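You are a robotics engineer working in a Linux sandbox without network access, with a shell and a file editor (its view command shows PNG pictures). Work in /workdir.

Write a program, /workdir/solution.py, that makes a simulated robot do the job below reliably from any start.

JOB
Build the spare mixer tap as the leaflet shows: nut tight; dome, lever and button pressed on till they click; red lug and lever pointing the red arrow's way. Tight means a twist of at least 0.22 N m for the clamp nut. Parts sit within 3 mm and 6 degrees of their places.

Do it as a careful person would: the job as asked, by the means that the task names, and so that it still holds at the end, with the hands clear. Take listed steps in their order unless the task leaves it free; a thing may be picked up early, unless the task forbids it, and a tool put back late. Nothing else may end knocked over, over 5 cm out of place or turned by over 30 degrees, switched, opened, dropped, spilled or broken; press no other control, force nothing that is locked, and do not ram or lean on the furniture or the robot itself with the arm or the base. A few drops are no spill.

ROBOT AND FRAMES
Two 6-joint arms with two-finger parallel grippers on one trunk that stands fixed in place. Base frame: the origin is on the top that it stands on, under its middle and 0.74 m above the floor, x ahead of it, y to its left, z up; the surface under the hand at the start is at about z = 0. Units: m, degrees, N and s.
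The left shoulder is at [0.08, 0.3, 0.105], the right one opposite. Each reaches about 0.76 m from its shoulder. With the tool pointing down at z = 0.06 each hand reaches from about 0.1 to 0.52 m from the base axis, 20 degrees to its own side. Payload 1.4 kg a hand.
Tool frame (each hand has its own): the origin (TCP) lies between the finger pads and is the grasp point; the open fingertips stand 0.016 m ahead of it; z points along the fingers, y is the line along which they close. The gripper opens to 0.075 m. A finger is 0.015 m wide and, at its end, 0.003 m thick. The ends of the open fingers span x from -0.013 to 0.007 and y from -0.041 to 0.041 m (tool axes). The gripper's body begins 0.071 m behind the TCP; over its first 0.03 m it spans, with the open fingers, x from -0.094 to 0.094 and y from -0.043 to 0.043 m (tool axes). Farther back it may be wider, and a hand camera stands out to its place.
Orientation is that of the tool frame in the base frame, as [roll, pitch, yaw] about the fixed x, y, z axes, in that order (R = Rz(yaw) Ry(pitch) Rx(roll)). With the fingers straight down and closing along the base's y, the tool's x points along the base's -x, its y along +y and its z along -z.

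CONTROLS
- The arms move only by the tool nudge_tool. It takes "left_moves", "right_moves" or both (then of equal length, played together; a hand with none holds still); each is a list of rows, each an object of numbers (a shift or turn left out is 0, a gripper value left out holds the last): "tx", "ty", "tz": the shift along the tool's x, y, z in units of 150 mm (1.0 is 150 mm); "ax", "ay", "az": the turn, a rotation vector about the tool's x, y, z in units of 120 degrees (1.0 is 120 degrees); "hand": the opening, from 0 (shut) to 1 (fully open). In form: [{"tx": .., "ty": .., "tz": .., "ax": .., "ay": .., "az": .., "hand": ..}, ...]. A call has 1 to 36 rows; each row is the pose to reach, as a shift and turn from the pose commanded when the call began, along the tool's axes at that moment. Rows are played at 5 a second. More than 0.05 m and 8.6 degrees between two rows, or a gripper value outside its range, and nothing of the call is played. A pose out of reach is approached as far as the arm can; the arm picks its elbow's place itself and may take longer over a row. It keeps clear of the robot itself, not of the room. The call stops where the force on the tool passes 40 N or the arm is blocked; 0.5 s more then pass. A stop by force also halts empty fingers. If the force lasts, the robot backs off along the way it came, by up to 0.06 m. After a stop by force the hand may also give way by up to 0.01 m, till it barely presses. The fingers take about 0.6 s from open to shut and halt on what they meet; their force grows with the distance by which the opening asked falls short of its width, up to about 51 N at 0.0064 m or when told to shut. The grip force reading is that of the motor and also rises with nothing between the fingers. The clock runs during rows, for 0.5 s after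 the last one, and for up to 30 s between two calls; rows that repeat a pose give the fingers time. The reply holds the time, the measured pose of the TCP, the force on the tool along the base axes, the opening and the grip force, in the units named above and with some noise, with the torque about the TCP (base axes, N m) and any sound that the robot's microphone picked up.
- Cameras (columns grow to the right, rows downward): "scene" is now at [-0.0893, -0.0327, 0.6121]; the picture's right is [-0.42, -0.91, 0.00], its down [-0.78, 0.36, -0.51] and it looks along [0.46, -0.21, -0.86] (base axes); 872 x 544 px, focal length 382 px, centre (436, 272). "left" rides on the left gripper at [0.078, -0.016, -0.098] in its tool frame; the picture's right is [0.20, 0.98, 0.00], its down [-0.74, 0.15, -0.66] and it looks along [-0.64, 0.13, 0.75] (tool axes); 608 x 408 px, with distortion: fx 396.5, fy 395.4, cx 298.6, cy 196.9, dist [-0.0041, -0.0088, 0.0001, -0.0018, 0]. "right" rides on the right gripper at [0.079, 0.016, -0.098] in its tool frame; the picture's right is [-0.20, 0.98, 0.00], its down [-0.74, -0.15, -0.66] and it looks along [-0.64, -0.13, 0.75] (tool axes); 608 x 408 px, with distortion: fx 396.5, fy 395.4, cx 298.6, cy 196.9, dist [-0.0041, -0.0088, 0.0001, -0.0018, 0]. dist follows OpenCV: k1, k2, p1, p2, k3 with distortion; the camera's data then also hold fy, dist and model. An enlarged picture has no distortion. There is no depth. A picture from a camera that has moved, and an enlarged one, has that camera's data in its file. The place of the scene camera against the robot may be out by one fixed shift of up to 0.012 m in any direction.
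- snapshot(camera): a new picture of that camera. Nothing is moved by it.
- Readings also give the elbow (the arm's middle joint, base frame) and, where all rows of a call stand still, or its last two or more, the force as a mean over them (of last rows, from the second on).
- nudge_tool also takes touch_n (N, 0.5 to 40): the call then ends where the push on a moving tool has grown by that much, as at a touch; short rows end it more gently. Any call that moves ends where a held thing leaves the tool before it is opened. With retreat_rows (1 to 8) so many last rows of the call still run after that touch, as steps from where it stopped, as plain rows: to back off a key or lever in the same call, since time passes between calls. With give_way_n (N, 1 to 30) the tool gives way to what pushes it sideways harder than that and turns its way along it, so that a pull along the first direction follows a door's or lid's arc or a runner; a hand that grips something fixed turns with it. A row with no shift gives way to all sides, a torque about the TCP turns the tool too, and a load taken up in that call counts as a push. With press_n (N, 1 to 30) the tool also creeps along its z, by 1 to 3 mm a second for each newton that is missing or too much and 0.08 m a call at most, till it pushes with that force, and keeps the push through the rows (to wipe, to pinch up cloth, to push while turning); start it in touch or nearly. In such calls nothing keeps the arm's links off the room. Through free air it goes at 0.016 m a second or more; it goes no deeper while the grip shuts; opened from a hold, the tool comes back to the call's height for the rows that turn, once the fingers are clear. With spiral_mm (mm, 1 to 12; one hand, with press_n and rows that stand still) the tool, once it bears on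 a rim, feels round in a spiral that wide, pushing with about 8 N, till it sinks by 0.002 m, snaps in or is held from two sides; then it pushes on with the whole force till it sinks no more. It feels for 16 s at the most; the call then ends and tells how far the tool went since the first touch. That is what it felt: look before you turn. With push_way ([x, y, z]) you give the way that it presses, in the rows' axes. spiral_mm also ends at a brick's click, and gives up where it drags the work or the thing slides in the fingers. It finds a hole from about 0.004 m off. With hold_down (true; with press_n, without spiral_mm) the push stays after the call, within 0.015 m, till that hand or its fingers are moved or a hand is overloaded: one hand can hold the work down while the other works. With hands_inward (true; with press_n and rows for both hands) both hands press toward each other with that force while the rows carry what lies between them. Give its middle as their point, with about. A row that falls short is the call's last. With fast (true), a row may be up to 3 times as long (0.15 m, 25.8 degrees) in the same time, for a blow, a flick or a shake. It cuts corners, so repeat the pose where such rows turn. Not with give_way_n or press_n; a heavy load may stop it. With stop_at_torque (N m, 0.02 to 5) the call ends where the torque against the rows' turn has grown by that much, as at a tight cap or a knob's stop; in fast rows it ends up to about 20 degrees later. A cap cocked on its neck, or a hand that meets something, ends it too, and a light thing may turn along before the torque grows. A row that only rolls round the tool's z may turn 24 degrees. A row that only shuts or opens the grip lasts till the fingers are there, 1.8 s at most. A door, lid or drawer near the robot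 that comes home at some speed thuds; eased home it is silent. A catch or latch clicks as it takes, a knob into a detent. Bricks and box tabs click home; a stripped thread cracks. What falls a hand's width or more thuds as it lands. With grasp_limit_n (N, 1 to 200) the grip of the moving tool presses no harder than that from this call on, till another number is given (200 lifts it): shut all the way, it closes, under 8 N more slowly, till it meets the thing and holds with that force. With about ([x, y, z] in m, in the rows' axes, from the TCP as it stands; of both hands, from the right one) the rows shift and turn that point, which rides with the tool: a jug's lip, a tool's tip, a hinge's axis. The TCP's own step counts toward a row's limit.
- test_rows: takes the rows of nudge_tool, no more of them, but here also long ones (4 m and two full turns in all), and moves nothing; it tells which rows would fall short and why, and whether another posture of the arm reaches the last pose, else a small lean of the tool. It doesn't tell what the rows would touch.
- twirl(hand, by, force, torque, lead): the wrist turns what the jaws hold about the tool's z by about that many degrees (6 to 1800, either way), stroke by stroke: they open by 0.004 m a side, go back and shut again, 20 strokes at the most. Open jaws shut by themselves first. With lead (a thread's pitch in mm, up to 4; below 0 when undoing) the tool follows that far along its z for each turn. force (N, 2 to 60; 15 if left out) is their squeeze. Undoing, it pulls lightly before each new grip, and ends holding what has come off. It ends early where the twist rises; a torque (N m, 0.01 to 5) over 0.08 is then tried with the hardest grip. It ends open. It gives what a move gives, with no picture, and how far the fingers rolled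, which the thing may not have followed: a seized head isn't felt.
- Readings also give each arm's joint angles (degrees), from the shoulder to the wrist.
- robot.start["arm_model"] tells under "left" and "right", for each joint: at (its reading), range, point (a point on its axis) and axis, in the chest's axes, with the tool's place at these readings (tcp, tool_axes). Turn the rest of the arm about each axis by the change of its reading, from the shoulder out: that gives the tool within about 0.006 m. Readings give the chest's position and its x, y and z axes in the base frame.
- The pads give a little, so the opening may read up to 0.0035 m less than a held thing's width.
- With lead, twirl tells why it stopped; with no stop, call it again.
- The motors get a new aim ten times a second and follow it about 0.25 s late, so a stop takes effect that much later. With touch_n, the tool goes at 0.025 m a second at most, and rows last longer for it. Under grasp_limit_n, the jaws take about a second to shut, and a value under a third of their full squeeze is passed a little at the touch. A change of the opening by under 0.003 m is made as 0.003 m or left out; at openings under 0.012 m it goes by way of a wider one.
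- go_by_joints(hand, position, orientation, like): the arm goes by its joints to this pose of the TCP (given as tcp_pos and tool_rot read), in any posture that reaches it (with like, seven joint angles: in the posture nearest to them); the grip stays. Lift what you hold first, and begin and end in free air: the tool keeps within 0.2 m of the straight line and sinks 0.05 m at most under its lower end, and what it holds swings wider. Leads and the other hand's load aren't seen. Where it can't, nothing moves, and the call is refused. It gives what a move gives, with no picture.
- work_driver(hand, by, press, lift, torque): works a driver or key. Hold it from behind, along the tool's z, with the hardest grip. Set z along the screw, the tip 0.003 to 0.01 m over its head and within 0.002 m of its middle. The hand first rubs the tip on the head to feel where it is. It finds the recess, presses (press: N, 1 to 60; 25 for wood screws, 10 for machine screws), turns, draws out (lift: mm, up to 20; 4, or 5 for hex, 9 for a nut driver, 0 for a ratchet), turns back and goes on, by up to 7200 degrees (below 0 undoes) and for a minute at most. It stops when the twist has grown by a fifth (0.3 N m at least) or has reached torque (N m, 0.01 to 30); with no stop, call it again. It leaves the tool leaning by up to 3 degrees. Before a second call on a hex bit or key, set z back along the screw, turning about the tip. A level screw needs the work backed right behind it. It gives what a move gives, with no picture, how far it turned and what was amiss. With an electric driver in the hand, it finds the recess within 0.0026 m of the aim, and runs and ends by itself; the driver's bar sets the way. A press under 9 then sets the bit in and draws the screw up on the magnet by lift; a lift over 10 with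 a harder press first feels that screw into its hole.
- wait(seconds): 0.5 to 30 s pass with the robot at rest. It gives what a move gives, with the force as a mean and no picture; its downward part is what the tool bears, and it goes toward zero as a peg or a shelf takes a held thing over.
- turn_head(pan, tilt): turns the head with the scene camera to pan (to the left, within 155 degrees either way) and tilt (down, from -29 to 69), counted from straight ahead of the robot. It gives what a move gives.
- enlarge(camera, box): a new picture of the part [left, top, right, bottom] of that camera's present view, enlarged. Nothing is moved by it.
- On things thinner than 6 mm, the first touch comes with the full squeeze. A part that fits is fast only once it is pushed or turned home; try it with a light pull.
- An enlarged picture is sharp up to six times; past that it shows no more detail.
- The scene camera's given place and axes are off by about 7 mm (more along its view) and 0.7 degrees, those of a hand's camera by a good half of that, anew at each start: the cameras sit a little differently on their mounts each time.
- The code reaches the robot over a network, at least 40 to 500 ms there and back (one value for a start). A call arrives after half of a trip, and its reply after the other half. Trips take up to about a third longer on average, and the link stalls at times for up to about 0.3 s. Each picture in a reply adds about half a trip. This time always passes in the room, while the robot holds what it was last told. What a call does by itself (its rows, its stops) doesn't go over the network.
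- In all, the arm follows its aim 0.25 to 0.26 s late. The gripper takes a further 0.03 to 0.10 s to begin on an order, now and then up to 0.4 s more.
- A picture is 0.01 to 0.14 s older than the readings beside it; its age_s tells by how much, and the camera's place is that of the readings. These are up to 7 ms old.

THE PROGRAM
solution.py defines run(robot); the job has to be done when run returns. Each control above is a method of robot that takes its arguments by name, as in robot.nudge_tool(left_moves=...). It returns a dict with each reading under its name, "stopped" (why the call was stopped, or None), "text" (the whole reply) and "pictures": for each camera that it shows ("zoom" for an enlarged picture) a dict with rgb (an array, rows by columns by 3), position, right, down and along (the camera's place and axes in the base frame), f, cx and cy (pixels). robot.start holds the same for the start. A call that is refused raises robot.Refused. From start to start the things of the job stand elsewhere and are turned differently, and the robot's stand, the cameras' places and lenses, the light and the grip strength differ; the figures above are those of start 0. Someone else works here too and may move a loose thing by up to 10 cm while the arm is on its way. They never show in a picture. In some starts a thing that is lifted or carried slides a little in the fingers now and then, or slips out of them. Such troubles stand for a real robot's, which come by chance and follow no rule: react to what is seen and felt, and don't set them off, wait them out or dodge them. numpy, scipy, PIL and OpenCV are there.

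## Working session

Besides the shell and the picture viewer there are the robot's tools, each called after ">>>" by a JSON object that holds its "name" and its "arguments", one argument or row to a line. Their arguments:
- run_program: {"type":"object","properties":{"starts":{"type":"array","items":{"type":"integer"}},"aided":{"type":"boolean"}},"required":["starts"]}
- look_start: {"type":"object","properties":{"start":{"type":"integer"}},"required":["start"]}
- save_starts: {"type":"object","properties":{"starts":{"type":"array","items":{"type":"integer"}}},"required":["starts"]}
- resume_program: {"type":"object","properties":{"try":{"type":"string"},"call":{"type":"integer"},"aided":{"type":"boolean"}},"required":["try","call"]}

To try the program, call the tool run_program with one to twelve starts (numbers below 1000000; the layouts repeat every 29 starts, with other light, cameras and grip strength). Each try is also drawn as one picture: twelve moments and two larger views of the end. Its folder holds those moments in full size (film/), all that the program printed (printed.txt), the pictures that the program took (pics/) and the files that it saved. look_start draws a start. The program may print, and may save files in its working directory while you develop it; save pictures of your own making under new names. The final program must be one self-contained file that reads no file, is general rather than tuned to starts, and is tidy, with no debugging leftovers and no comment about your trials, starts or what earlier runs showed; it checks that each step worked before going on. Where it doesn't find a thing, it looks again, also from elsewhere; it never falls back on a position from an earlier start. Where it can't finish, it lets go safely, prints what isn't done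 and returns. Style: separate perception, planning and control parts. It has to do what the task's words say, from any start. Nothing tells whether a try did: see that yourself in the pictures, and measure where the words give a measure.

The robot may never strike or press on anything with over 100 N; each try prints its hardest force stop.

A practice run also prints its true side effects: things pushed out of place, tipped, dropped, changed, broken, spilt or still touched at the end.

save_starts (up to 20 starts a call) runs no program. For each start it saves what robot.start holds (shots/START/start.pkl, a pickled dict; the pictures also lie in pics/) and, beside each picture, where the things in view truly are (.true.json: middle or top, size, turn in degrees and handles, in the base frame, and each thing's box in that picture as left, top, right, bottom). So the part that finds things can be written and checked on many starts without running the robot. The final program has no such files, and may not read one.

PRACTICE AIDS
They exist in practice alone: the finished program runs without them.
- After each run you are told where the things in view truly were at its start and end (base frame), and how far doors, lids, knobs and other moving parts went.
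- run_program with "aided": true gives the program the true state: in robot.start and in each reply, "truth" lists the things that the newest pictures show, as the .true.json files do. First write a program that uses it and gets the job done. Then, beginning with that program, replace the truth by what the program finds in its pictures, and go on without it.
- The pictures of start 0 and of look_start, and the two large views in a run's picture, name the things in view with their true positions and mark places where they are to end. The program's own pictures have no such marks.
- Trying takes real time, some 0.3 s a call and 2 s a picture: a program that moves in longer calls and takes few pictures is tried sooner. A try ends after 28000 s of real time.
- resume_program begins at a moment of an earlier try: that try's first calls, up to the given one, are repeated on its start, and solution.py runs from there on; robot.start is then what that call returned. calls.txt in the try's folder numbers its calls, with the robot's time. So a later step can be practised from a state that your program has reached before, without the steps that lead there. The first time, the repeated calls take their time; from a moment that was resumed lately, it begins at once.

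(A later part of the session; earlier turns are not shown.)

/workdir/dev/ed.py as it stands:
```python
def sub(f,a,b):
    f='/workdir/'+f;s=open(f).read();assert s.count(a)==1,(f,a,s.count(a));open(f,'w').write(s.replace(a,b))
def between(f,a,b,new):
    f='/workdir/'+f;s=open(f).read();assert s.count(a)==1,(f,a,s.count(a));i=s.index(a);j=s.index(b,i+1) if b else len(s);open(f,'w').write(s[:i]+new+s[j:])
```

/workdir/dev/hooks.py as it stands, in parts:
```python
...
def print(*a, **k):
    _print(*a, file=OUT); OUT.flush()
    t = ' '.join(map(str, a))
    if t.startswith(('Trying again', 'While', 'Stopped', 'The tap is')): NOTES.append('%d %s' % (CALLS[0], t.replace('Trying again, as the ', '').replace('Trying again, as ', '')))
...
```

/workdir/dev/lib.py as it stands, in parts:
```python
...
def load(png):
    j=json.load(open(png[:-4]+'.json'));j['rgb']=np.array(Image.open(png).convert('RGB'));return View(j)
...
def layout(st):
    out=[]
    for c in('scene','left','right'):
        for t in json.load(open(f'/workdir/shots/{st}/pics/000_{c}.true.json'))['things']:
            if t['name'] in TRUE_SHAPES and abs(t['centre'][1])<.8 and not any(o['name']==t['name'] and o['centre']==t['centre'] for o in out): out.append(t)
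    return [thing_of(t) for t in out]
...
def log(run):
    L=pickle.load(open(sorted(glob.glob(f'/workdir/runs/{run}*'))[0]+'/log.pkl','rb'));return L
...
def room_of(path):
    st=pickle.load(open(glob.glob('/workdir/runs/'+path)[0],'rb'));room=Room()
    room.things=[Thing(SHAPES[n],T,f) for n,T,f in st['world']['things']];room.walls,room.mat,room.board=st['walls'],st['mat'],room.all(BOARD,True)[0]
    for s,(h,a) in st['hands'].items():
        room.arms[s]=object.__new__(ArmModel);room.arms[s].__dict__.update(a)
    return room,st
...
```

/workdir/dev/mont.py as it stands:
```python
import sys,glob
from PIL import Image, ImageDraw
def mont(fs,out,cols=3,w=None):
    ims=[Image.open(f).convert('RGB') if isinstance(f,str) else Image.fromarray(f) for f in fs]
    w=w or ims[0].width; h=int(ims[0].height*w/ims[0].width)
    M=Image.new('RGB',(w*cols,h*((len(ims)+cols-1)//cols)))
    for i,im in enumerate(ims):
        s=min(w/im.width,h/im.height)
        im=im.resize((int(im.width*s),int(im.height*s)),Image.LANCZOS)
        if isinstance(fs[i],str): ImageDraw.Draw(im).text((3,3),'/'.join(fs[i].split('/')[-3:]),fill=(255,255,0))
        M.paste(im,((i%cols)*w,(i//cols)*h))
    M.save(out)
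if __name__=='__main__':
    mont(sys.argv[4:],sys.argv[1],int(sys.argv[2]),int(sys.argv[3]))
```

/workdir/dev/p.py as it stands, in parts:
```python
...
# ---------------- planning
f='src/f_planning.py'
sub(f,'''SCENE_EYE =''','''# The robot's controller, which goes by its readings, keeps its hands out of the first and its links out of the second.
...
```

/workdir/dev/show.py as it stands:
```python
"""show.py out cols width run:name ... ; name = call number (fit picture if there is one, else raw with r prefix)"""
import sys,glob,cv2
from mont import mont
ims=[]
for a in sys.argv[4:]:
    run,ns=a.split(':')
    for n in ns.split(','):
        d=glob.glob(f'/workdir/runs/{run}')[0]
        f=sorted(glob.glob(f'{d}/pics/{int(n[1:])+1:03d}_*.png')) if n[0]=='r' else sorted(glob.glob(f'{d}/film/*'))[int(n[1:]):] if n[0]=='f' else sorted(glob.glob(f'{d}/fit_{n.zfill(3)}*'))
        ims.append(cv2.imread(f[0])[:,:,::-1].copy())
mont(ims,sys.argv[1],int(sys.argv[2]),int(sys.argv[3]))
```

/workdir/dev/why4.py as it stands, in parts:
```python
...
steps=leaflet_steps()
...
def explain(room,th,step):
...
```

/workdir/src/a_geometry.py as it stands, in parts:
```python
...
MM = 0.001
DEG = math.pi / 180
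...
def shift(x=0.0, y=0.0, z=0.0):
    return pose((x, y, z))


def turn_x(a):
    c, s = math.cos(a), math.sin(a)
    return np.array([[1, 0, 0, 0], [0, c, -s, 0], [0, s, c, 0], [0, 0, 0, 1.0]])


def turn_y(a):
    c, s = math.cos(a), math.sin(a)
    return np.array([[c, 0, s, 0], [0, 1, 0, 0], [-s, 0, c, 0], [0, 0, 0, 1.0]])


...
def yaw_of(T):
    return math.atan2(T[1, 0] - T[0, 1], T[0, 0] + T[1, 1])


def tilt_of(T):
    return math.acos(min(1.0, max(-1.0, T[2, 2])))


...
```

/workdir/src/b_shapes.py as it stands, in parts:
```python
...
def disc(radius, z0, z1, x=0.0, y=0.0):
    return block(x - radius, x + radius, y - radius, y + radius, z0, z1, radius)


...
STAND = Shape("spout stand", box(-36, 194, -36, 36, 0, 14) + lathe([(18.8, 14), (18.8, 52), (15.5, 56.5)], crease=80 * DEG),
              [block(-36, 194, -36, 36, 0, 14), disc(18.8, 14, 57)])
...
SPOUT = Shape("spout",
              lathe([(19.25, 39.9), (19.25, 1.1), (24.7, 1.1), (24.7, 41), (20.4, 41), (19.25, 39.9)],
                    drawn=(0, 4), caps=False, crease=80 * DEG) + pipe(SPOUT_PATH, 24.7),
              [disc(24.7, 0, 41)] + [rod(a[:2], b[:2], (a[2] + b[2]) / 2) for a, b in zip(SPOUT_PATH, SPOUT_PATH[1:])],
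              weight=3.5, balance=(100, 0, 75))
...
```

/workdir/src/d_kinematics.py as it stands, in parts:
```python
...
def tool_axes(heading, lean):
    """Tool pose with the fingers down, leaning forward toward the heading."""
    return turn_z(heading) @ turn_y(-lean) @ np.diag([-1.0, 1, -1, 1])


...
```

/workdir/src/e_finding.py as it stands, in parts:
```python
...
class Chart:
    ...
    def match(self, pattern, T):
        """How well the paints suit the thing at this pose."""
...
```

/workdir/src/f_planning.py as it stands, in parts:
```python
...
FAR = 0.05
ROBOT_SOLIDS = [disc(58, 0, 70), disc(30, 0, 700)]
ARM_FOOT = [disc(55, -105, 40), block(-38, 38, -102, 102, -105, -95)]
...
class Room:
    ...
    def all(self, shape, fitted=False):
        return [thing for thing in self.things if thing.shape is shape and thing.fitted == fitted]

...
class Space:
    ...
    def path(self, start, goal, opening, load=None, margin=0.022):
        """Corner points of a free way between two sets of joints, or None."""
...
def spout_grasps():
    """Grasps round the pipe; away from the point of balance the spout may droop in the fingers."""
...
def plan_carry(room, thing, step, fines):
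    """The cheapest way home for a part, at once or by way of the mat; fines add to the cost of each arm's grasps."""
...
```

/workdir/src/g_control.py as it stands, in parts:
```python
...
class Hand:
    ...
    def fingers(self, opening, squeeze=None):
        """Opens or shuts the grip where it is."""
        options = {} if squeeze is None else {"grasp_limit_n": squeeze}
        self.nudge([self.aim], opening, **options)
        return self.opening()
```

```bash
cd /workdir; python - <<'EOF'
import sys; sys.path.insert(0,'dev')
from ed import *
sub('src/f_planning.py','ROBOT_SOLIDS = [disc(58, 0, 70), disc(30, 0, 700)]','ROBOT_SOLIDS = [disc(58, 0, 70), disc(30, 0, 700), disc(135, 540, 700)]')
EOF
cat src/b_shapes.py | sed -n 1,176p; cat dev/why4.py; sed -n 84,122p src/d_kinematics.py
```

```text
# ======================================================================================
# SHAPES of the parts, the fixtures and the fingers, in millimetres
# A part's frame has its origin under its axis and x toward its lug, handle or nozzle.
# ======================================================================================

def block(x0, x1, y0, y1, z0, z1, rounding=0.0):
    """Solid for collision tests: (pose, half sizes, radius of the upright corners)."""
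    low, high = np.array([x0, y0, z0]) * MM, np.array([x1, y1, z1]) * MM
    return pose((low + high) / 2), (high - low) / 2, rounding * MM


def disc(radius, z0, z1, x=0.0, y=0.0):
    return block(x - radius, x + radius, y - radius, y + radius, z0, z1, radius)


def rod(a, b, radius):
    """Round solid between two (x, z) points."""
    (x0, z0), (x1, z1) = a, b
    T = shift((x0 + x1) / 2 * MM, 0, (z0 + z1) / 2 * MM) @ turn_y(math.atan2(x1 - x0, z1 - z0))
    return T, np.array([radius, radius, math.hypot(x1 - x0, z1 - z0) / 2 + 1]) * MM, radius * MM


def placed(solids, T):
    return [(T @ where, half, rounding) for where, half, rounding in solids]


def stadium(half_width, half_length):
    a = np.linspace(0, math.pi, 17)
    end = np.c_[half_width * np.cos(a), half_length - half_width + half_width * np.sin(a)]
    return np.vstack([end, -end])


def slab(levels):
    """Plate with round ends, from (half width, half length, height) levels."""
    return loft([np.c_[stadium(w, n), np.full(34, z)] * MM for w, n, z in levels], crease=60 * DEG)


def hole(radius, top, y=0.0):
    """Rim of a hole in a flat face."""
    return lathe([(radius + 0.3, top + 0.05), (radius, top + 0.05)], drawn=(1,), caps=False).at(shift(y=y * MM))


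def pipe(path, hub, sides=20):
    """Bent pipe along (x, z, radius) stations that grows out of an upright hub of that radius."""
    path = np.array(path, float)
    runs = unit(np.diff(path[:, :2], axis=0))
    tangents = unit(np.vstack([runs[:1], runs[1:] + runs[:-1], runs[-1:]]))
    a = np.arange(sides) * 2 * math.pi / sides
    loops = [np.c_[x - tz * r * np.sin(a), r * np.cos(a), z + tx * r * np.sin(a)]
             for (x, z, r), (tx, tz) in zip(path, tangents)]
    loops[0] += np.outer(np.sqrt(hub ** 2 - loops[0][:, 1] ** 2) - loops[0][:, 0], (1, 0, runs[0, 1] / runs[0, 0]))
    return loft([loop * MM for loop in loops], caps=False, crease=70 * DEG)


class Shape:
    """What a thing looks like (mesh) and what it is in the way of (solids)."""

    def __init__(self, name, mesh, solids, weight=0.0, balance=(0, 0, 0)):
        self.name, self.mesh, self.solids = name, mesh, solids
        self.weight, self.balance = weight, np.array(balance) * MM
        self.top = float(mesh.vertices[:, 2].max())
        self.middle = (mesh.vertices.min(0) + mesh.vertices.max(0)) / 2
        self.radius = float(np.linalg.norm(mesh.vertices - self.middle, axis=1).max())
        self.skin = np.vstack([skin_of(solid) for solid in solids])


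def skin_of(solid):
    """Points spread over the rims of a solid."""
    T, half, rounding = solid
    a = np.arange(8) * math.pi / 4 + math.pi / 8
    way = np.c_[np.cos(a), np.sin(a)]
    corners = np.sign(way) * (half[:2] - rounding) + way * rounding
    rim = np.vstack([np.linspace(p, q, max(1, int(norm(p - q) / 0.025)), endpoint=False)
                     for p, q in zip(corners, np.roll(corners, 1, axis=0))])
    heights = np.linspace(-half[2], half[2], 2 + int(half[2] / 0.02))
    return apply(T, np.vstack([np.c_[rim, np.full(len(rim), z)] for z in heights]))


DECK = 40.9
POST_TOP = 127.0
PIN_Y = 95.75
SPOUT_PATH = [(24, 20.9, 11.2), (62, 51.0, 11.8), (100, 83.5, 13.1), (120, 97.6, 13.6), (140, 106.5, 15.6),
              (156, 111.8, 17.4), (164.5, 111.0, 17.8), (170.7, 105.6, 17.3), (177.9, 92.5, 16.6)]


def board_mesh():
    mesh = box(-80, 80, -150, 150, 4.3, DECK) + lathe(
        [(18.75, DECK), (18.75, 68.2), (18.75, 70.7), (18.75, 97.3), (18.75, 99.7), (18.75, 112.3), (17.8, 113.3),
         (17.8, 124.2), (16.5, POST_TOP), (14.9, POST_TOP), (14.3, 126.2), (14.3, 102)],
        drawn=(1, 2, 3, 4, 10), crease=80 * DEG)
    for side in (-1, 1):
        mesh += box(13.8, 17.6, *sorted((side * 3.6, side * 6.0)), 113.1, 127.2)
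        mesh += lathe([(2.77, DECK), (2.77, DECK + 6.7), (1.2, DECK + 10.7)], sides=12).at(shift(y=side * PIN_Y * MM))
    arrow = np.array([(53.5, -11, DECK + 0.1), (73.5, 0, DECK + 0.1), (53.5, 11, DECK + 0.1)]) * MM
    return mesh + Mesh(arrow, [(0, 1, 2)], [(0, 1), (1, 2), (0, 2)])


def lever_mesh():
    hub = lathe([(16.7, 0), (18, 1.2), (18, 17.2), (16.07, 21.4), (3.93, 22.3), (3.93, 25.7), (2.94, 27.4)],
                drawn=(3,), crease=70 * DEG)
    section = np.array([(-1, -1.65), (-0.9, -2.28), (0.9, -2.28), (1, -1.65), (1, 1.65), (0.9, 2.28), (-0.9, 2.28), (-1, 1.65)])
    loops = [np.c_[np.full(8, x), section * (half, 1)] * MM for x, half in ((0, 7.63), (49.4, 6.25), (54.8, 3.95))]
    return hub + loft(loops, crease=75 * DEG).at(shift(15 * MM, 0, 15.4 * MM) @ turn_y(-16.8 * DEG))


LEAFLET_FACE = shift(-91 * MM, 0, 5 * MM) @ turn_y(30 * DEG)


def leaflet_mesh():
    """The leaning sheet with its printed frame, on its foot."""
    def frame(x, y, low, high):
        return Mesh(np.array([(x, y, low), (x, -y, low), (x, -y, high), (x, y, high)]) * MM,
                    [(0, 1, 2), (0, 2, 3)], [(0, 1), (1, 2), (2, 3), (0, 3)])

    return (frame(0, 210, 0, 297) + frame(-0.1, 201.5, 7, 267)).at(LEAFLET_FACE) + box(-96, 96, -210, 210, 0, 4)


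BOARD = Shape("board", board_mesh(),
              [block(-80, 80, -150, 150, 0, DECK), disc(18.75, DECK, POST_TOP),
               disc(3, DECK, DECK + 11, y=PIN_Y), disc(3, DECK, DECK + 11, y=-PIN_Y)])
LEAFLET = Shape("leaflet", leaflet_mesh(),
                placed([block(-6, 30, -213, 213, -8, 300)], LEAFLET_FACE) + [block(-20, 98, -213, 213, 0, 150)])
STAND = Shape("spout stand", box(-36, 194, -36, 36, 0, 14) + lathe([(18.8, 14), (18.8, 52), (15.5, 56.5)], crease=80 * DEG),
              [block(-36, 194, -36, 36, 0, 14), disc(18.8, 14, 57)])
REST = Shape("plate rest", box(-85, 85, 55, 69, 0, 13.5) + box(-85, 85, -69, -55, 0, 13.5) + box(-6, 6, -55, 55, 0, 5),
             [block(-85, 85, 55, 70, 0, 14), block(-85, 85, -70, -55, 0, 14), block(-6, 6, -55, 55, 0, 6)])
GASKET = Shape("gasket",
               slab([(28, 127, 0), (28, 127, 4)]) + hole(19.4, 4) + hole(3.5, 4, y=PIN_Y) + hole(3.5, 4, y=-PIN_Y),
               [block(-28, 28, -127, 127, 0, 4, 28)], weight=0.4)
PLATE = Shape("deck plate", slab([(27.5, 126, 0), (27.5, 126, 7.5), (26.6, 125.1, 10), (24.5, 123, 11)]) + hole(19.4, 11),
              [block(-27.5, 27.5, -126, 126, 0, 11, 27.5)], weight=1.5)
RING = Shape("bearing ring",
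             lathe([(19, 7.2), (19, 0.9), (19.8, 0), (23.5, 0), (24, 0.6), (24, 7.5), (23.5, 8), (19.8, 8), (19, 7.2)],
                   drawn=(0, 5, 6, 7), caps=False, crease=60 * DEG),
             [disc(24, 0, 8)])
SPOUT = Shape("spout",
              lathe([(19.25, 39.9), (19.25, 1.1), (24.7, 1.1), (24.7, 41), (20.4, 41), (19.25, 39.9)],
                    drawn=(0, 4), caps=False, crease=80 * DEG) + pipe(SPOUT_PATH, 24.7),
              [disc(24.7, 0, 41)] + [rod(a[:2], b[:2], (a[2] + b[2]) / 2) for a, b in zip(SPOUT_PATH, SPOUT_PATH[1:])],
              weight=3.5, balance=(100, 0, 75))
CARTRIDGE = Shape("cartridge",
                  lathe([(11.9, 0), (13.8, 2.1), (13.8, 25.9), (9, 25.9), (9, 31.3), (8.4, 31.8)], crease=80 * DEG)
                  + box(-3.52, 3.52, -5, 5, 31.8, 51.6) + box(13.1, 16.95, -2.8, 2.8, 10, 21.9),
                  [disc(14, 0, 26.4), disc(9.1, 26.4, 31.8), block(-3.5, 3.5, -5.1, 5.1, 31.8, 51.5),
                   block(13, 17.3, -2.9, 2.9, 9, 21)], weight=0.3)
NUT = Shape("clamp nut", lathe([(21.4, 0), (21.4, 16.6), (20.3, 17.7), (9.6, 17.7), (9.6, 13.7)],
                               drawn=(2, 3, 4), crease=80 * DEG), [disc(21.5, 0, 18)], weight=0.4)
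DOME = Shape("dome", lathe([(24.8, 0), (25.25, 0.7), (25.25, 14.7), (24.8, 20.2), (21.1, 23.9), (16.9, 25.1), (9.9, 25.1),
                            (9.9, 20.3)], crease=80 * DEG), [disc(25, 0, 26)], weight=0.6)
LEVER = Shape("lever", lever_mesh(), [disc(18, 0, 22), disc(3.8, 22, 27.4), rod((16, 15.7), (68, 31), 7)],
              weight=0.6)
BUTTON = Shape("button", lathe([(8.5, 0), (8.5, 8.2), (5, 9.9), (0.3, 10.5)], drawn=(1,), crease=80 * DEG),
               [disc(8.5, 0, 10.5)])

# Sections of a finger: z, back edge x, inner face y at the back and at the front, outer face y at the front.
FINGER_SECTIONS = [(-62.8, -95.4, 4.7, 3.8, 21.4), (-50, -93.2, 3.5, 3.1, 21.5), (-40, -57.1, 2.5, 2.5, 17.5),
                   (-28, -43.3, 1.2, 1.7, 12.6), (-16, -30.7, 0, 1, 7.55), (-6, -24, 0, 1, 5.07),
                   (4, -17.1, 0, 1, 3.56), (16.4, -5.1, 0, 0.7, 1.3)]
FINGER_FRONT = 6.5
FINGERTIP = np.array([1.0, 0.0, 16.3]) * MM
FULL_OPENING = 75 * MM


def finger_mesh(side):
    loops = [np.array([(back, y_back, z), (FINGER_FRONT, y_front, z), (FINGER_FRONT, outer, z),
                       (back, min(outer, y_back + 10), z)]) for z, back, y_back, y_front, outer in FINGER_SECTIONS]
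    return loft([(loop * (1, side, 1))[::side] * MM for loop in loops])


FINGERS = {side: finger_mesh(side) for side in (1, -1)}


def fingers_at(opening):
    return FINGERS[1].at(shift(y=opening / 2)) + FINGERS[-1].at(shift(y=-opening / 2))
from lib import *
from plan1 import hl
steps=leaflet_steps()
def world(room,W):
    room.things=[Thing(SHAPES[a],T,f) for a,T,f in W['things']];room.board=room.all(BOARD,True)[0]
def explain(room,th,step):
    print(th.shape.name,th.T[:3,3]*1e3,yaw_of(th.T)/DEG,tilt_of(th.T)/DEG,'near',[(t.shape.name,(t.middle()*1e3).round(),round(yaw_of(t.T)/DEG)) for t in room.things if t is not th and norm(t.middle()-th.middle())<.2])
    for side in room.arms:
        sp=room.space(side,[th]);g=step.grasps;c=taking_costs(sp,th.T,room.lift(th),g,slice(None))
        at=th.T@g.T;q=sp.arm.joints(at);m=sp.arm.margin(q);ok=m>0;fc=family_costs(sp,step,room.board.T)
        print(' ',side,'take',c.min(),np.isfinite(c).sum(),'fit',fc.min(),np.isfinite(fc).sum(),'reach',ok.sum())
        if ok.any():
            G=sp.gaps(q[ok],opened(g.width[ok]));q2=sp.arm.joints((at@shift(z=-BACK_OFF))[ok]);m2=sp.arm.margin(q2);G2=sp.gaps(np.nan_to_num(q2),opened(g.width[ok]));m3=sp.arm.margin(sp.arm.joints(raised(at[ok],room.lift(th))))
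            k=np.argsort(-np.minimum(G.min(1),G2.min(1)))[:5]
            for j in k:print('     ',np.flatnonzero(ok)[j],hl(at[ok][j]),'m %.1f %.1f %.1f'%(m[ok][j]/DEG,m2[j]/DEG,m3[j]/DEG),'gap %.1f ball %d, %.1f ball %d'%(G[j].min()*1e3,G[j].argmin(),G2[j].min()*1e3,G2[j].argmin()),(q[ok][j]/DEG).round(),c[ok][j])
def at_call(run,n):
    L=log(run);room,st=room_of(run+'/state_*gasket*');world(room,[e for e in L if e['n']<=n and 'world' in e][-1]['world']);return room,L
if __name__=='__main__':
    room,st=room_of('020_start42/state_*spout*');explain(room,room.all(SPOUT)[0],steps[3])
    room,L=at_call('020_start29',359);print([t.shape.name for t in room.things])
    if room.all(SPOUT):explain(room,room.all(SPOUT)[0],steps[3])
    """Tool pose with the fingers down, leaning forward toward the heading."""
    return turn_z(heading) @ turn_y(-lean) @ np.diag([-1.0, 1, -1, 1])


def hand_balls():
    """Balls (x, y, z, radius in metres) that cover the hand, and which finger (-1, 0, 1) moves each."""
    finger = [(5, 1.3, 15, 1.4), (-4, 1.3, 15, 1.4), (5, 1.6, 9, 1.7), (-9, 1.6, 9, 1.7), (4.5, 2.2, 2, 2.3),
              (-16, 2.2, 2, 2.3), (3.5, 3, -7, 3.1), (-22, 3, -7, 3.1), (2.5, 4.2, -17, 4.3), (-14, 4.2, -17, 4.3),
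              (-29, 4.2, -17, 4.3), (0.5, 7.2, -29, 6), (-20, 7, -29, 6), (-39, 7, -29, 6), (-1, 10.5, -42, 8),
              (-28, 10, -42, 8), (-54, 9, -45, 7), (-72, 9, -50, 7), (-3, 13, -59, 10), (-30, 13, -59, 10),
              (-60, 13, -59, 10), (-89, 10, -55, 8)]
    body = [(x, y, -78, 12) for x in (-2, -23, -44, -65, -86) for y in (-34, 0, 34)]
    body += [(-44, 0, -105, 32), (-84, 0, -98, 20), (-44, 0, -140, 32), (5, 0, -121, 10), (30, 0, -119, 13),
             (55, 0, -117, 16), (87, 14, -111, 23), (87, -14, -111, 23)]
    balls = np.array(finger + [(x, -y, z, r) for x, y, z, r in finger] + body) * MM
    return balls, np.repeat([1, -1, 0], [len(finger), len(finger), len(body)])


HAND_BALLS, BALL_FINGER = hand_balls()
# Balls on the links: shares of shoulder, elbow, forearm end and wrist, offset along the fifth joint, radius.
LINK_BALLS = np.array([(0.75, 0.25, 0, 0, 0, 0.045), (0.5, 0.5, 0, 0, 0, 0.045), (0.25, 0.75, 0, 0, 0, 0.045),
                       (0, 1, 0, 0, 0, 0.06), (0, 0.75, 0.25, 0, 0, 0.065), (0, 0.5, 0.5, 0, 0, 0.055),
                       (0, 0.25, 0.75, 0, 0, 0.045), (0, 0, 1, 0, 0, 0.045), (0, 0, 0, 1, 0, 0.04),
                       (0, 0, 0, 1, 0.06, 0.042)])
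BALL_RADII = np.r_[HAND_BALLS[:, 3], LINK_BALLS[:, 5]]
SIGHTING_WEIGHTS = 1 / np.array([0.5 * MM] * 3 + [0.0018] * 3)


def hand_ball_centres(T, opening):
    return carried(T, HAND_BALLS[:, :3] + np.multiply.outer(np.multiply.outer(opening, BALL_FINGER), (0, 0.5, 0)))


def ball_centres(q, opening):
    """Centres of the balls that cover hand and links."""
    T, points, fifth = forward(q)
    links = LINK_BALLS[:, :4] @ points + LINK_BALLS[:, 4:5] * fifth[..., None, :]
    return np.concatenate([hand_ball_centres(T, opening), links], -2)
```

```bash
cd /workdir/dev; python why4.py 2>&1 | cut -c1-260; ls ../runs/020_start42/pics | head -20; python show.py /tmp/m.png 2 800 020_start42:4 2>&1 | tail -1; grep -n "front spout" ../runs/020_start42/out.txt | head -3
```

```text
spout [ 618.7247 -111.2987   18.3694] 161.45440108415724 32.44119537306983 near [('spout stand', array([ 519., -109.,   28.]), -69), ('button', array([607., -80.,   5.]), 0)]
  left take inf 0 fit 0.7530273050198898 114 reach 43
      172 (-18, 37) m 20.8 29.4 12.8 gap -1.0 ball 22, 0.7 ball 2 [-40.  59. -47.  43.  13. -23.] inf
      55 (-23, 30) m 2.0 5.6 -515.7 gap -6.1 ball 22, 6.7 ball 0 [-49.  70. -66.  60.  37. -12.] inf
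      183 (-11, 14) m 27.7 35.5 22.9 gap -8.0 ball 1, -1.8 ball 6 [-27.  59. -40.  34. -33. -40.] inf
      176 (-16, 36) m 35.2 43.6 30.3 gap -8.9 ball 14, -3.7 ball 4 [-37.  52. -32.  31.   0. -30.] inf
      59 (-20, 35) m 22.1 26.6 14.4 gap -9.0 ball 8, 1.6 ball 0 [-45.  58. -46.  47.  25. -18.] inf
  right take inf 0 fit 0.5101327825623699 62 reach 77
      172 (-18, 37) m 52.8 46.6 47.8 gap -1.0 ball 22, 0.7 ball 2 [ 30.  37. -10.  32. -24.  46.] inf
      171 (-18, 22) m 31.8 24.8 26.1 gap -1.4 ball 22, 8.5 ball 2 [ 27.  47. -30.  53. -12.  46.] inf
      57 (-20, 7) m 35.0 28.0 29.7 gap -3.3 ball 4, 11.0 ball 0 [ 21.  43. -22.  50.  10.  47.] inf
      278 (-18, 22) m 28.7 22.0 21.9 gap -4.6 ball 22, 27.5 ball 4 [ 25.  52. -39.  56. -11.  44.] inf
      166 (-20, 7) m 31.4 24.5 25.7 gap -5.5 ball 22, 21.4 ball 0 [ 19.  48. -31.  53.  10.  45.] inf
['board', 'leaflet', 'spout stand', 'plate rest', 'deck plate', 'gasket', 'clamp nut', 'cartridge', 'button', 'lever', 'dome', 'bearing ring', 'bearing ring', 'spout']
spout [463.1064  78.4608   2.0424] -54.95062540464856 7.2932025231948305 near [('leaflet', array([ 541., -112.,  131.]), -5)]
  left take inf 0 fit 0.4741414466908084 81 reach 92
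      130 (-21, 45) m 55.3 53.0 55.4 gap -17.5 ball 2, 16.4 ball 23 [-42.  32.   1.  11.  33.   8.] inf
      26 (-21, 33) m 27.4 28.9 1.1 gap -18.4 ball 5, 12.6 ball 23 [-42.  49. -41.  52.  33.  -1.] inf
      131 (-21, 56) m 45.8 37.5 51.4 gap -18.4 ball 3, 14.8 ball 22 [-42.  28.  19. -21.  30.  16.] inf
      30 (-7, 45) m 37.2 34.2 37.3 gap -18.5 ball 3, 7.9 ball 23 [-46.  40. -12.  16.  51.   5.] inf
      24 (-33, 45) m 60.3 65.4 49.8 gap -18.7 ball 25, 8.2 ball 1 [-37.  32.  -8.  20.  14.  10.] inf
  right take inf 0 fit 0.4473976154094937 113 reach 69
      130 (-21, 45) m 51.5 48.9 51.5 gap -17.5 ball 2, 16.4 ball 23 [ 43.  30.   3.   9. -35.  59.] inf
      181 (159, -45) m 3.4 7.6 3.4 gap -17.5 ball 25, 16.0 ball 0 [  50.   38.    5.    4.  -40. -115.] inf
      287 (159, -20) m 3.6 4.6 3.6 gap -18.0 ball 4, 9.1 ball 0 [  44.   34.   -2.   25.   -9. -114.] inf
      286 (159, -33) m 5.8 8.3 5.8 gap -18.2 ball 3, 14.3 ball 0 [  49.   36.    3.   14.  -25. -112.] inf
      26 (-21, 33) m 59.0 57.4 48.5 gap -18.4 ball 5, 12.6 ball 23 [ 36.  31.  -8.  25. -17.  57.] inf
000_left.json
000_left.png
000_right.json
000_right.png
000_scene.json
000_scene.png
005_scene.json
005_scene.png
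006_zoom.json
006_zoom.png
007_scene.json
007_scene.png
008_zoom.json
008_zoom.png
009_scene.json
009_scene.png
010_zoom.json
010_zoom.png
011_zoom.json
011_zoom.png
IndexError: list index out of range
6:[10 10s] front spout stand 0.75 299 [491.85 -34.86  -0.79] -69 0 [ 9.08  4.16 -0.79 -0.23 -0.23 -1.75]
10:[14 10s] front spout 0.93 326 [ 613.67 -110.76   23.29] 161 32 [-12.91   1.46  10.99   0.91  -2.78  -3.1 ]
137:[129 190s] front spout 0.91 323 [ 613.48 -110.72   23.32] 162 32 [ 13.64  -6.05   5.32  -2.85 -15.08  -3.22]
```

```bash
cd /workdir/runs/020_start42/pics; ls | sed -n 20,32p | tr '\n' ' '; python -c "
import sys;sys.path.insert(0,'/workdir/dev')
from lib import *
mont([np.array(Image.open(f).convert('RGB')) for f in ('007_scene.png','014_zoom.png')],'/tmp/m.png',2,800)"; cd /workdir/dev; python - <<'EOF'
from lib import *
for s in range(29):
    try: L=layout(s)
    except Exception as e: print(s,'none');continue
    sp=[t for t in L if t.shape is SPOUT];stn=[t for t in L if t.shape is STAND]
    if sp: print(s,(sp[0].T[:3,3]*1e3).round(),round(yaw_of(sp[0].T)/DEG),round(tilt_of(sp[0].T)/DEG),'|',(stn[0].T[:3,3]*1e3).round() if stn else None,round(yaw_of(stn[0].T)/DEG) if stn else None)
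EOF
```

```text
011_zoom.png 012_zoom.json 012_zoom.png 013_zoom.json 013_zoom.png 014_zoom.json 014_zoom.png 015_zoom.json 015_zoom.png 017_zoom.json 017_zoom.png 018_zoom.json 018_zoom.png 0 [ 374. -550.   11.] -64 30 | [ 453. -416.    0.] -90
1 [ 402. -129.   22.] 22 33 | [464. -41.   0.] -61
2 [ 438. -301.   10.] 96 25 | [445. -31.   0.] -88
3 [ 521. -346.   10.] 104 25 | [ 453. -116.    0.] -90
4 [ 472. -244.   21.] -76 90 | [ 444. -121.    0.] -98
5 [462. -52.  17.] -69 2 | [463. -54.   0.] -69
6 [ 387. -561.   23.] -24 33 | [ 453. -416.    0.] -90
7 [ 492. -385.   10.] 88 25 | [ 511. -126.    0.] -110
8 [ 378. -216.   17.] -90 2 | [ 378. -219.    0.] -90
9 [ 475. -412.   17.] -86 2 | [ 475. -413.    0.] -86
10 [ 249. -117.   10.] -18 25 | [ 438. -111.    0.] -92
11 [ 440. -217.   17.] -92 2 | [ 440. -219.    0.] -92
12 [ 516. -388.   14.] -179 31 | [ 355. -304.    0.] -74
13 [ 629. -110.   19.] 162 32 | [499. -32.   0.] -69
14 [505.  -1.  17.] -80 2 | [505.  -3.   0.] -80
15 [ 566. -212.   11.] -59 30 | [ 504. -227.    0.] -76
16 [384.  61.  11.] 43 30 | [ 309. -119.    0.] -135
17 [ 594. -423.    9.] 106 15 | [ 522. -222.    0.] -92
18 [517. -38.  17.] -114 2 | [515. -40.   0.] -114
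19 [ 333. -350.   11.] -98 30 | [ 453. -216.    0.] -90
20 [ 479. -224.   17.] -93 2 | [ 478. -226.    0.] -93
21 [ 642. -267.   10.] -174 25 | [ 479. -243.    0.] -102
22 [ 579. -217.   14.] -171 31 | [ 444. -205.    0.] -89
23 [ 442. -130.   17.] -90 2 | [ 442. -133.    0.] -91
24 [ 519. -215.   11.] -119 30 | [ 441. -144.    0.] -93
25 [ 514. -431.   17.] -97 2 | None None
26 [ 461. -404.   10.] 102 25 | [ 447. -178.    0.] -110
27 [ 365. -249.   11.] -3 30 | [488. -41.   0.] -90
28 [ 542. -137.   17.] -111 2 | [ 541. -139.    0.] -111
```

View /tmp/m.png

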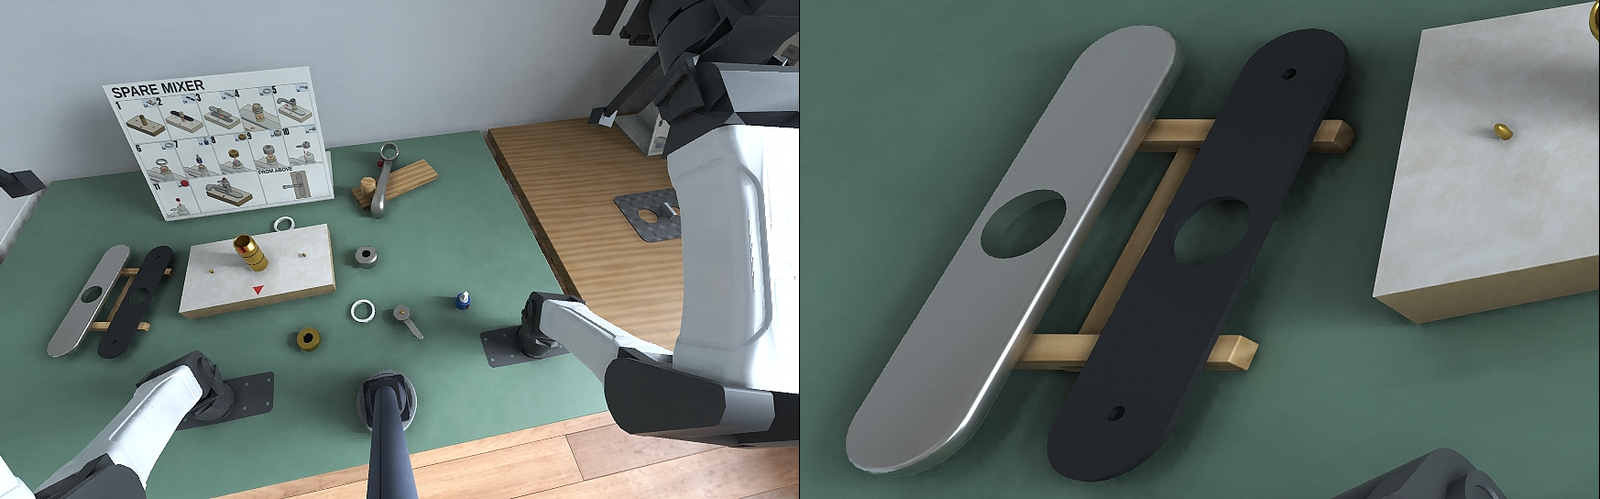

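```bash
cd /workdir; python - <<'EOF'
import sys; sys.path.insert(0,'dev')
from ed import *
between('src/f_planning.py','def spout_grasps():','class Step:','''def spout_grasps():
    """Grasps round the pipe, from stations of (x, z, slope, width, depth short of the pads' middle, cost); away from
    the point of balance, or with the fingertips alone, the spout may droop in the fingers."""
    stations = ((97, 81, 40, 26, 0, 0), (78, 64.7, 40, 24.7, 0, 0.5), (60, 49.4, 40, 23.6, 0, 1.5),
                (117, 95.5, 33, 27, 0, 1.2), (134, 103.8, 24, 30, 0, 2.5),
                (88, 73.2, 40, 25.4, 7, 2), (69, 57, 40, 24.2, 7, 2.7))
    rows = [(shift(x * MM, 0, z * MM) @ turn_y(-slope * DEG) @ turn_x(roll * DEG) @ tool_axes(flip, lean * DEG)
             @ shift(2 * MM, 0, -short * MM), width, cost + (lean / 50) ** 2)
            for x, z, slope, width, short, cost in stations
            for flip in (0, math.pi) for roll in range(-90, 91, 15) for lean in range(-45, 46, 15)]
    return [row + (k, True) for k, row in enumerate(rows)]


''')
EOF
cd dev; time python - <<'EOF' 2>&1 | cut -c1-200
from why4 import *
room,st=room_of('020_start42/state_*spout*');th=room.all(SPOUT)[0];explain(room,th,steps[3])
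print(len(steps[3].grasps.T))
t=time.time();c=plan_carry(room,th,steps[3],{s:np.zeros(len(steps[3].grasps.T)) for s in room.arms});print(c.__dict__,time.time()-t,steps[3].grasps.T[c.grasp][:3,3]*1e3)
EOF
```

```text
spout [ 618.7247 -111.2987   18.3694] 161.45440108415724 32.44119537306983 near [('spout stand', array([ 519., -109.,   28.]), -69), ('button', array([607., -80.,   5.]), 0)]
  left take inf 0 fit 0.5630036928767721 263 reach 117
      654 (-18, 37) m 13.0 23.6 -1.4 gap 2.9 ball 22, 7.7 ball 2 [-40.  62. -55.  47.  12. -22.] inf
      172 (-18, 37) m 20.8 29.4 12.8 gap -1.0 ball 22, 0.7 ball 2 [-40.  59. -47.  43.  13. -23.] inf
      658 (-16, 36) m 30.5 39.6 24.9 gap -1.2 ball 14, 0.6 ball 4 [-36.  54. -37.  34.   0. -29.] inf
      527 (-20, 35) m 14.4 20.2 2.1 gap -3.3 ball 8, 5.1 ball 0 [-45.  62. -53.  51.  25. -17.] inf
      398 (-13, 33) m 27.1 24.2 21.3 gap -4.0 ball 1, 31.5 ball 1 [-52.  57. -41.  53.  43. -24.] inf
  right take 0.06016626323498126 5 fit 0.43374754250533026 164 reach 198
      653 (-18, 22) m 29.5 22.4 23.5 gap 3.4 ball 22, 18.2 ball 2 [ 26.  49. -35.  55. -12.  46.] 0.06016626323498126
      525 (-20, 7) m 32.4 25.3 26.9 gap 2.9 ball 22, 18.8 ball 0 [ 20.  45. -27.  52.  10.  46.] 0.22409394983640052
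      654 (-18, 37) m 51.7 45.6 46.7 gap 2.9 ball 22, 7.7 ball 2 [ 30.  38. -12.  33. -24.  46.] 0.6801383547116057
      529 (-18, 7) m 4.7 -515.7 -515.7 gap 2.7 ball 8, 50.0 ball 0 [ 24.  63. -63.  80.  -1.  45.] inf
      526 (-20, 21) m 51.9 45.9 46.7 gap 1.7 ball 22, 12.2 ball 0 [24. 33. -6. 33. -2. 50.] inf
679
{'cost': np.float64(5.389638801216973), 'side': 'right', 'grasp': 525, 'spot': array([[-0.75  ,  0.5   , -0.433 ,  0.4   ],
       [-0.433 , -0.866 , -0.25  , -0.125 ],
       [-0.5   ,  0.    ,  0.866 ,  0.0123],
       [ 0.    ,  0.    ,  0.    ,  1.    ]])} 1.456627607345581 [86.991   1.616  80.2264]
real	0m3.391s
user	0m4.423s
sys	0m0.231s
```

```bash
cd /workdir/dev; cat > sup1.py <<'EOF'
from lib import *
import re,collections
S=collections.defaultdict(list)
for d in sorted(glob.glob('/workdir/runs/%s_*'%sys.argv[1])):
    L={e['n']:e for e in pickle.load(open(d+'/log.pkl','rb'))}
    for l in open(d+'/out.txt'):
        m=re.match(r'\[(\d+) \d+s\] front (.*?) (\d\.\d\d) (\d+)',l)
        if m:
            e=L.get(int(m[1]));S[m[2],'scene' if e.get('side')=='scene' else 'hand'].append(float(m[3]))
for k in sorted(S):print(k,' '.join('%d'%(100*v) for v in sorted(S[k]) if v>.25))
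EOF
python sup1.py 020 | cut -c1-330; grep -n "def moved" -A6 ../src/a_geometry.py; grep -n "slipped" ../runs/0{17,18,20}*/out.txt | cut -c1-150
```

```text
('bearing ring', 'hand') 26 34 45 78 81 81 88 91 92 92 92 93 93 93 93 94 94 94 94 95 95 96 96 96 96 97 97
('bearing ring', 'scene') 64 78 78 79 80 81 83 83 83 84 84 84 85 85 86 86 86 86 87 87 88 88 89 89
('board', 'scene') 91 92 93 93 93 93 93 93 94 94 94 94 94 94 94 94 94 94 94 94 94 94 94 94 94 94 94 94 94 94 94 94 95 95 95 95 95 95 95 95 95 95 95 96 96 96 96 96 96 96 96 96 96 96 96 96 96 97 97 98 99 99 99 99 99 99 99 99 99 99 99 100 100 100
('button', 'hand') 81 81 85 89 89 89 91 94
('button', 'scene') 86 97 97 97 97 99 99 99 99 99 99 99
('cartridge', 'hand') 71 73 75 75 77 78 78 79 80 80 82 82 82 84
('cartridge', 'scene') 80 84 84 85 86 86 87 87 87 88 88 89 89 90 91 93
('clamp nut', 'hand') 66 69 70 72 72 72 73 73 74 75 76 76 76 78 80 81 85 85 85 85 87 87 88 92
('clamp nut', 'scene') 77 79 80 81 82 83 87 89 90 92 93 94
('deck plate', 'hand') 28 37 37 39 40 41 83 91 93 95 96 98 99 99 99 99 99 99 99 100 100
('deck plate', 'scene') 82 85 85 86 88 89 89 89 91 91 91 92 92 92 92 92 92 93 94 95 99
('dome', 'hand') 69 74 74 76 76 79 81 83 84 86
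('dome', 'scene') 56 71 73 77 83 83 84 86 88 89 92 93
('gasket', 'hand') 76 77 82 83 85 88 90 91 91 92 93 94 95 95 95 95 97
('gasket', 'scene') 59 63 70 74 75 76 78 79 79 88 90 90 91 92 98 98 100
('leaflet', 'scene') 74 75 75 75 76 78 78 79 79 79 80 82
('lever', 'hand') 28 38 48 67 72 77 79 80 81 81 82 84 85 86 88 88 93 94
('lever', 'scene') 26 28 62 76 77 78 82 83 83 84 84 85 86 86 86 87 87 89 93
('plate rest', 'scene') 26 27 33 40 42 43 43 44 45 45 47 47 48 49 97
('spout', 'hand') 28 28 28 30 30 30 36 37 37 38 56 60 72 75 76 79 80 80 81 82 84 85 85 89
('spout', 'scene') 26 27 27 27 28 28 28 28 30 31 31 32 32 32 33 33 35 36 36 36 41 42 43 53 78 79 80 82 83 85 86 87 87 91 91 92 92 92 92 92 92 92 92 92 92 93 93 93 93 95
('spout stand', 'scene') 69 72 75 78 78 79 79 79 81 88 89 93
68:def moved(T, x):
69-    """T shifted and turned about its own origin, along the axes of its parent frame."""
70-    D = twist(x)
71-    return pose(T[:3, 3] + D[:3, 3], D[:3, :3] @ T[:3, :3])
72-
73-
74-def offset(A, B):
../runs/017_start0/out.txt:144:the spout slipped out of the fingers; trying again
../runs/020_start29/out.txt:155:Trying again, as the spout slipped out of the fingers.
../runs/020_start39/out.txt:87:Trying again, as the deck plate slipped out of the fingers.
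../runs/020_start41/out.txt:57:Trying again, as the gasket slipped out of the fingers.
```

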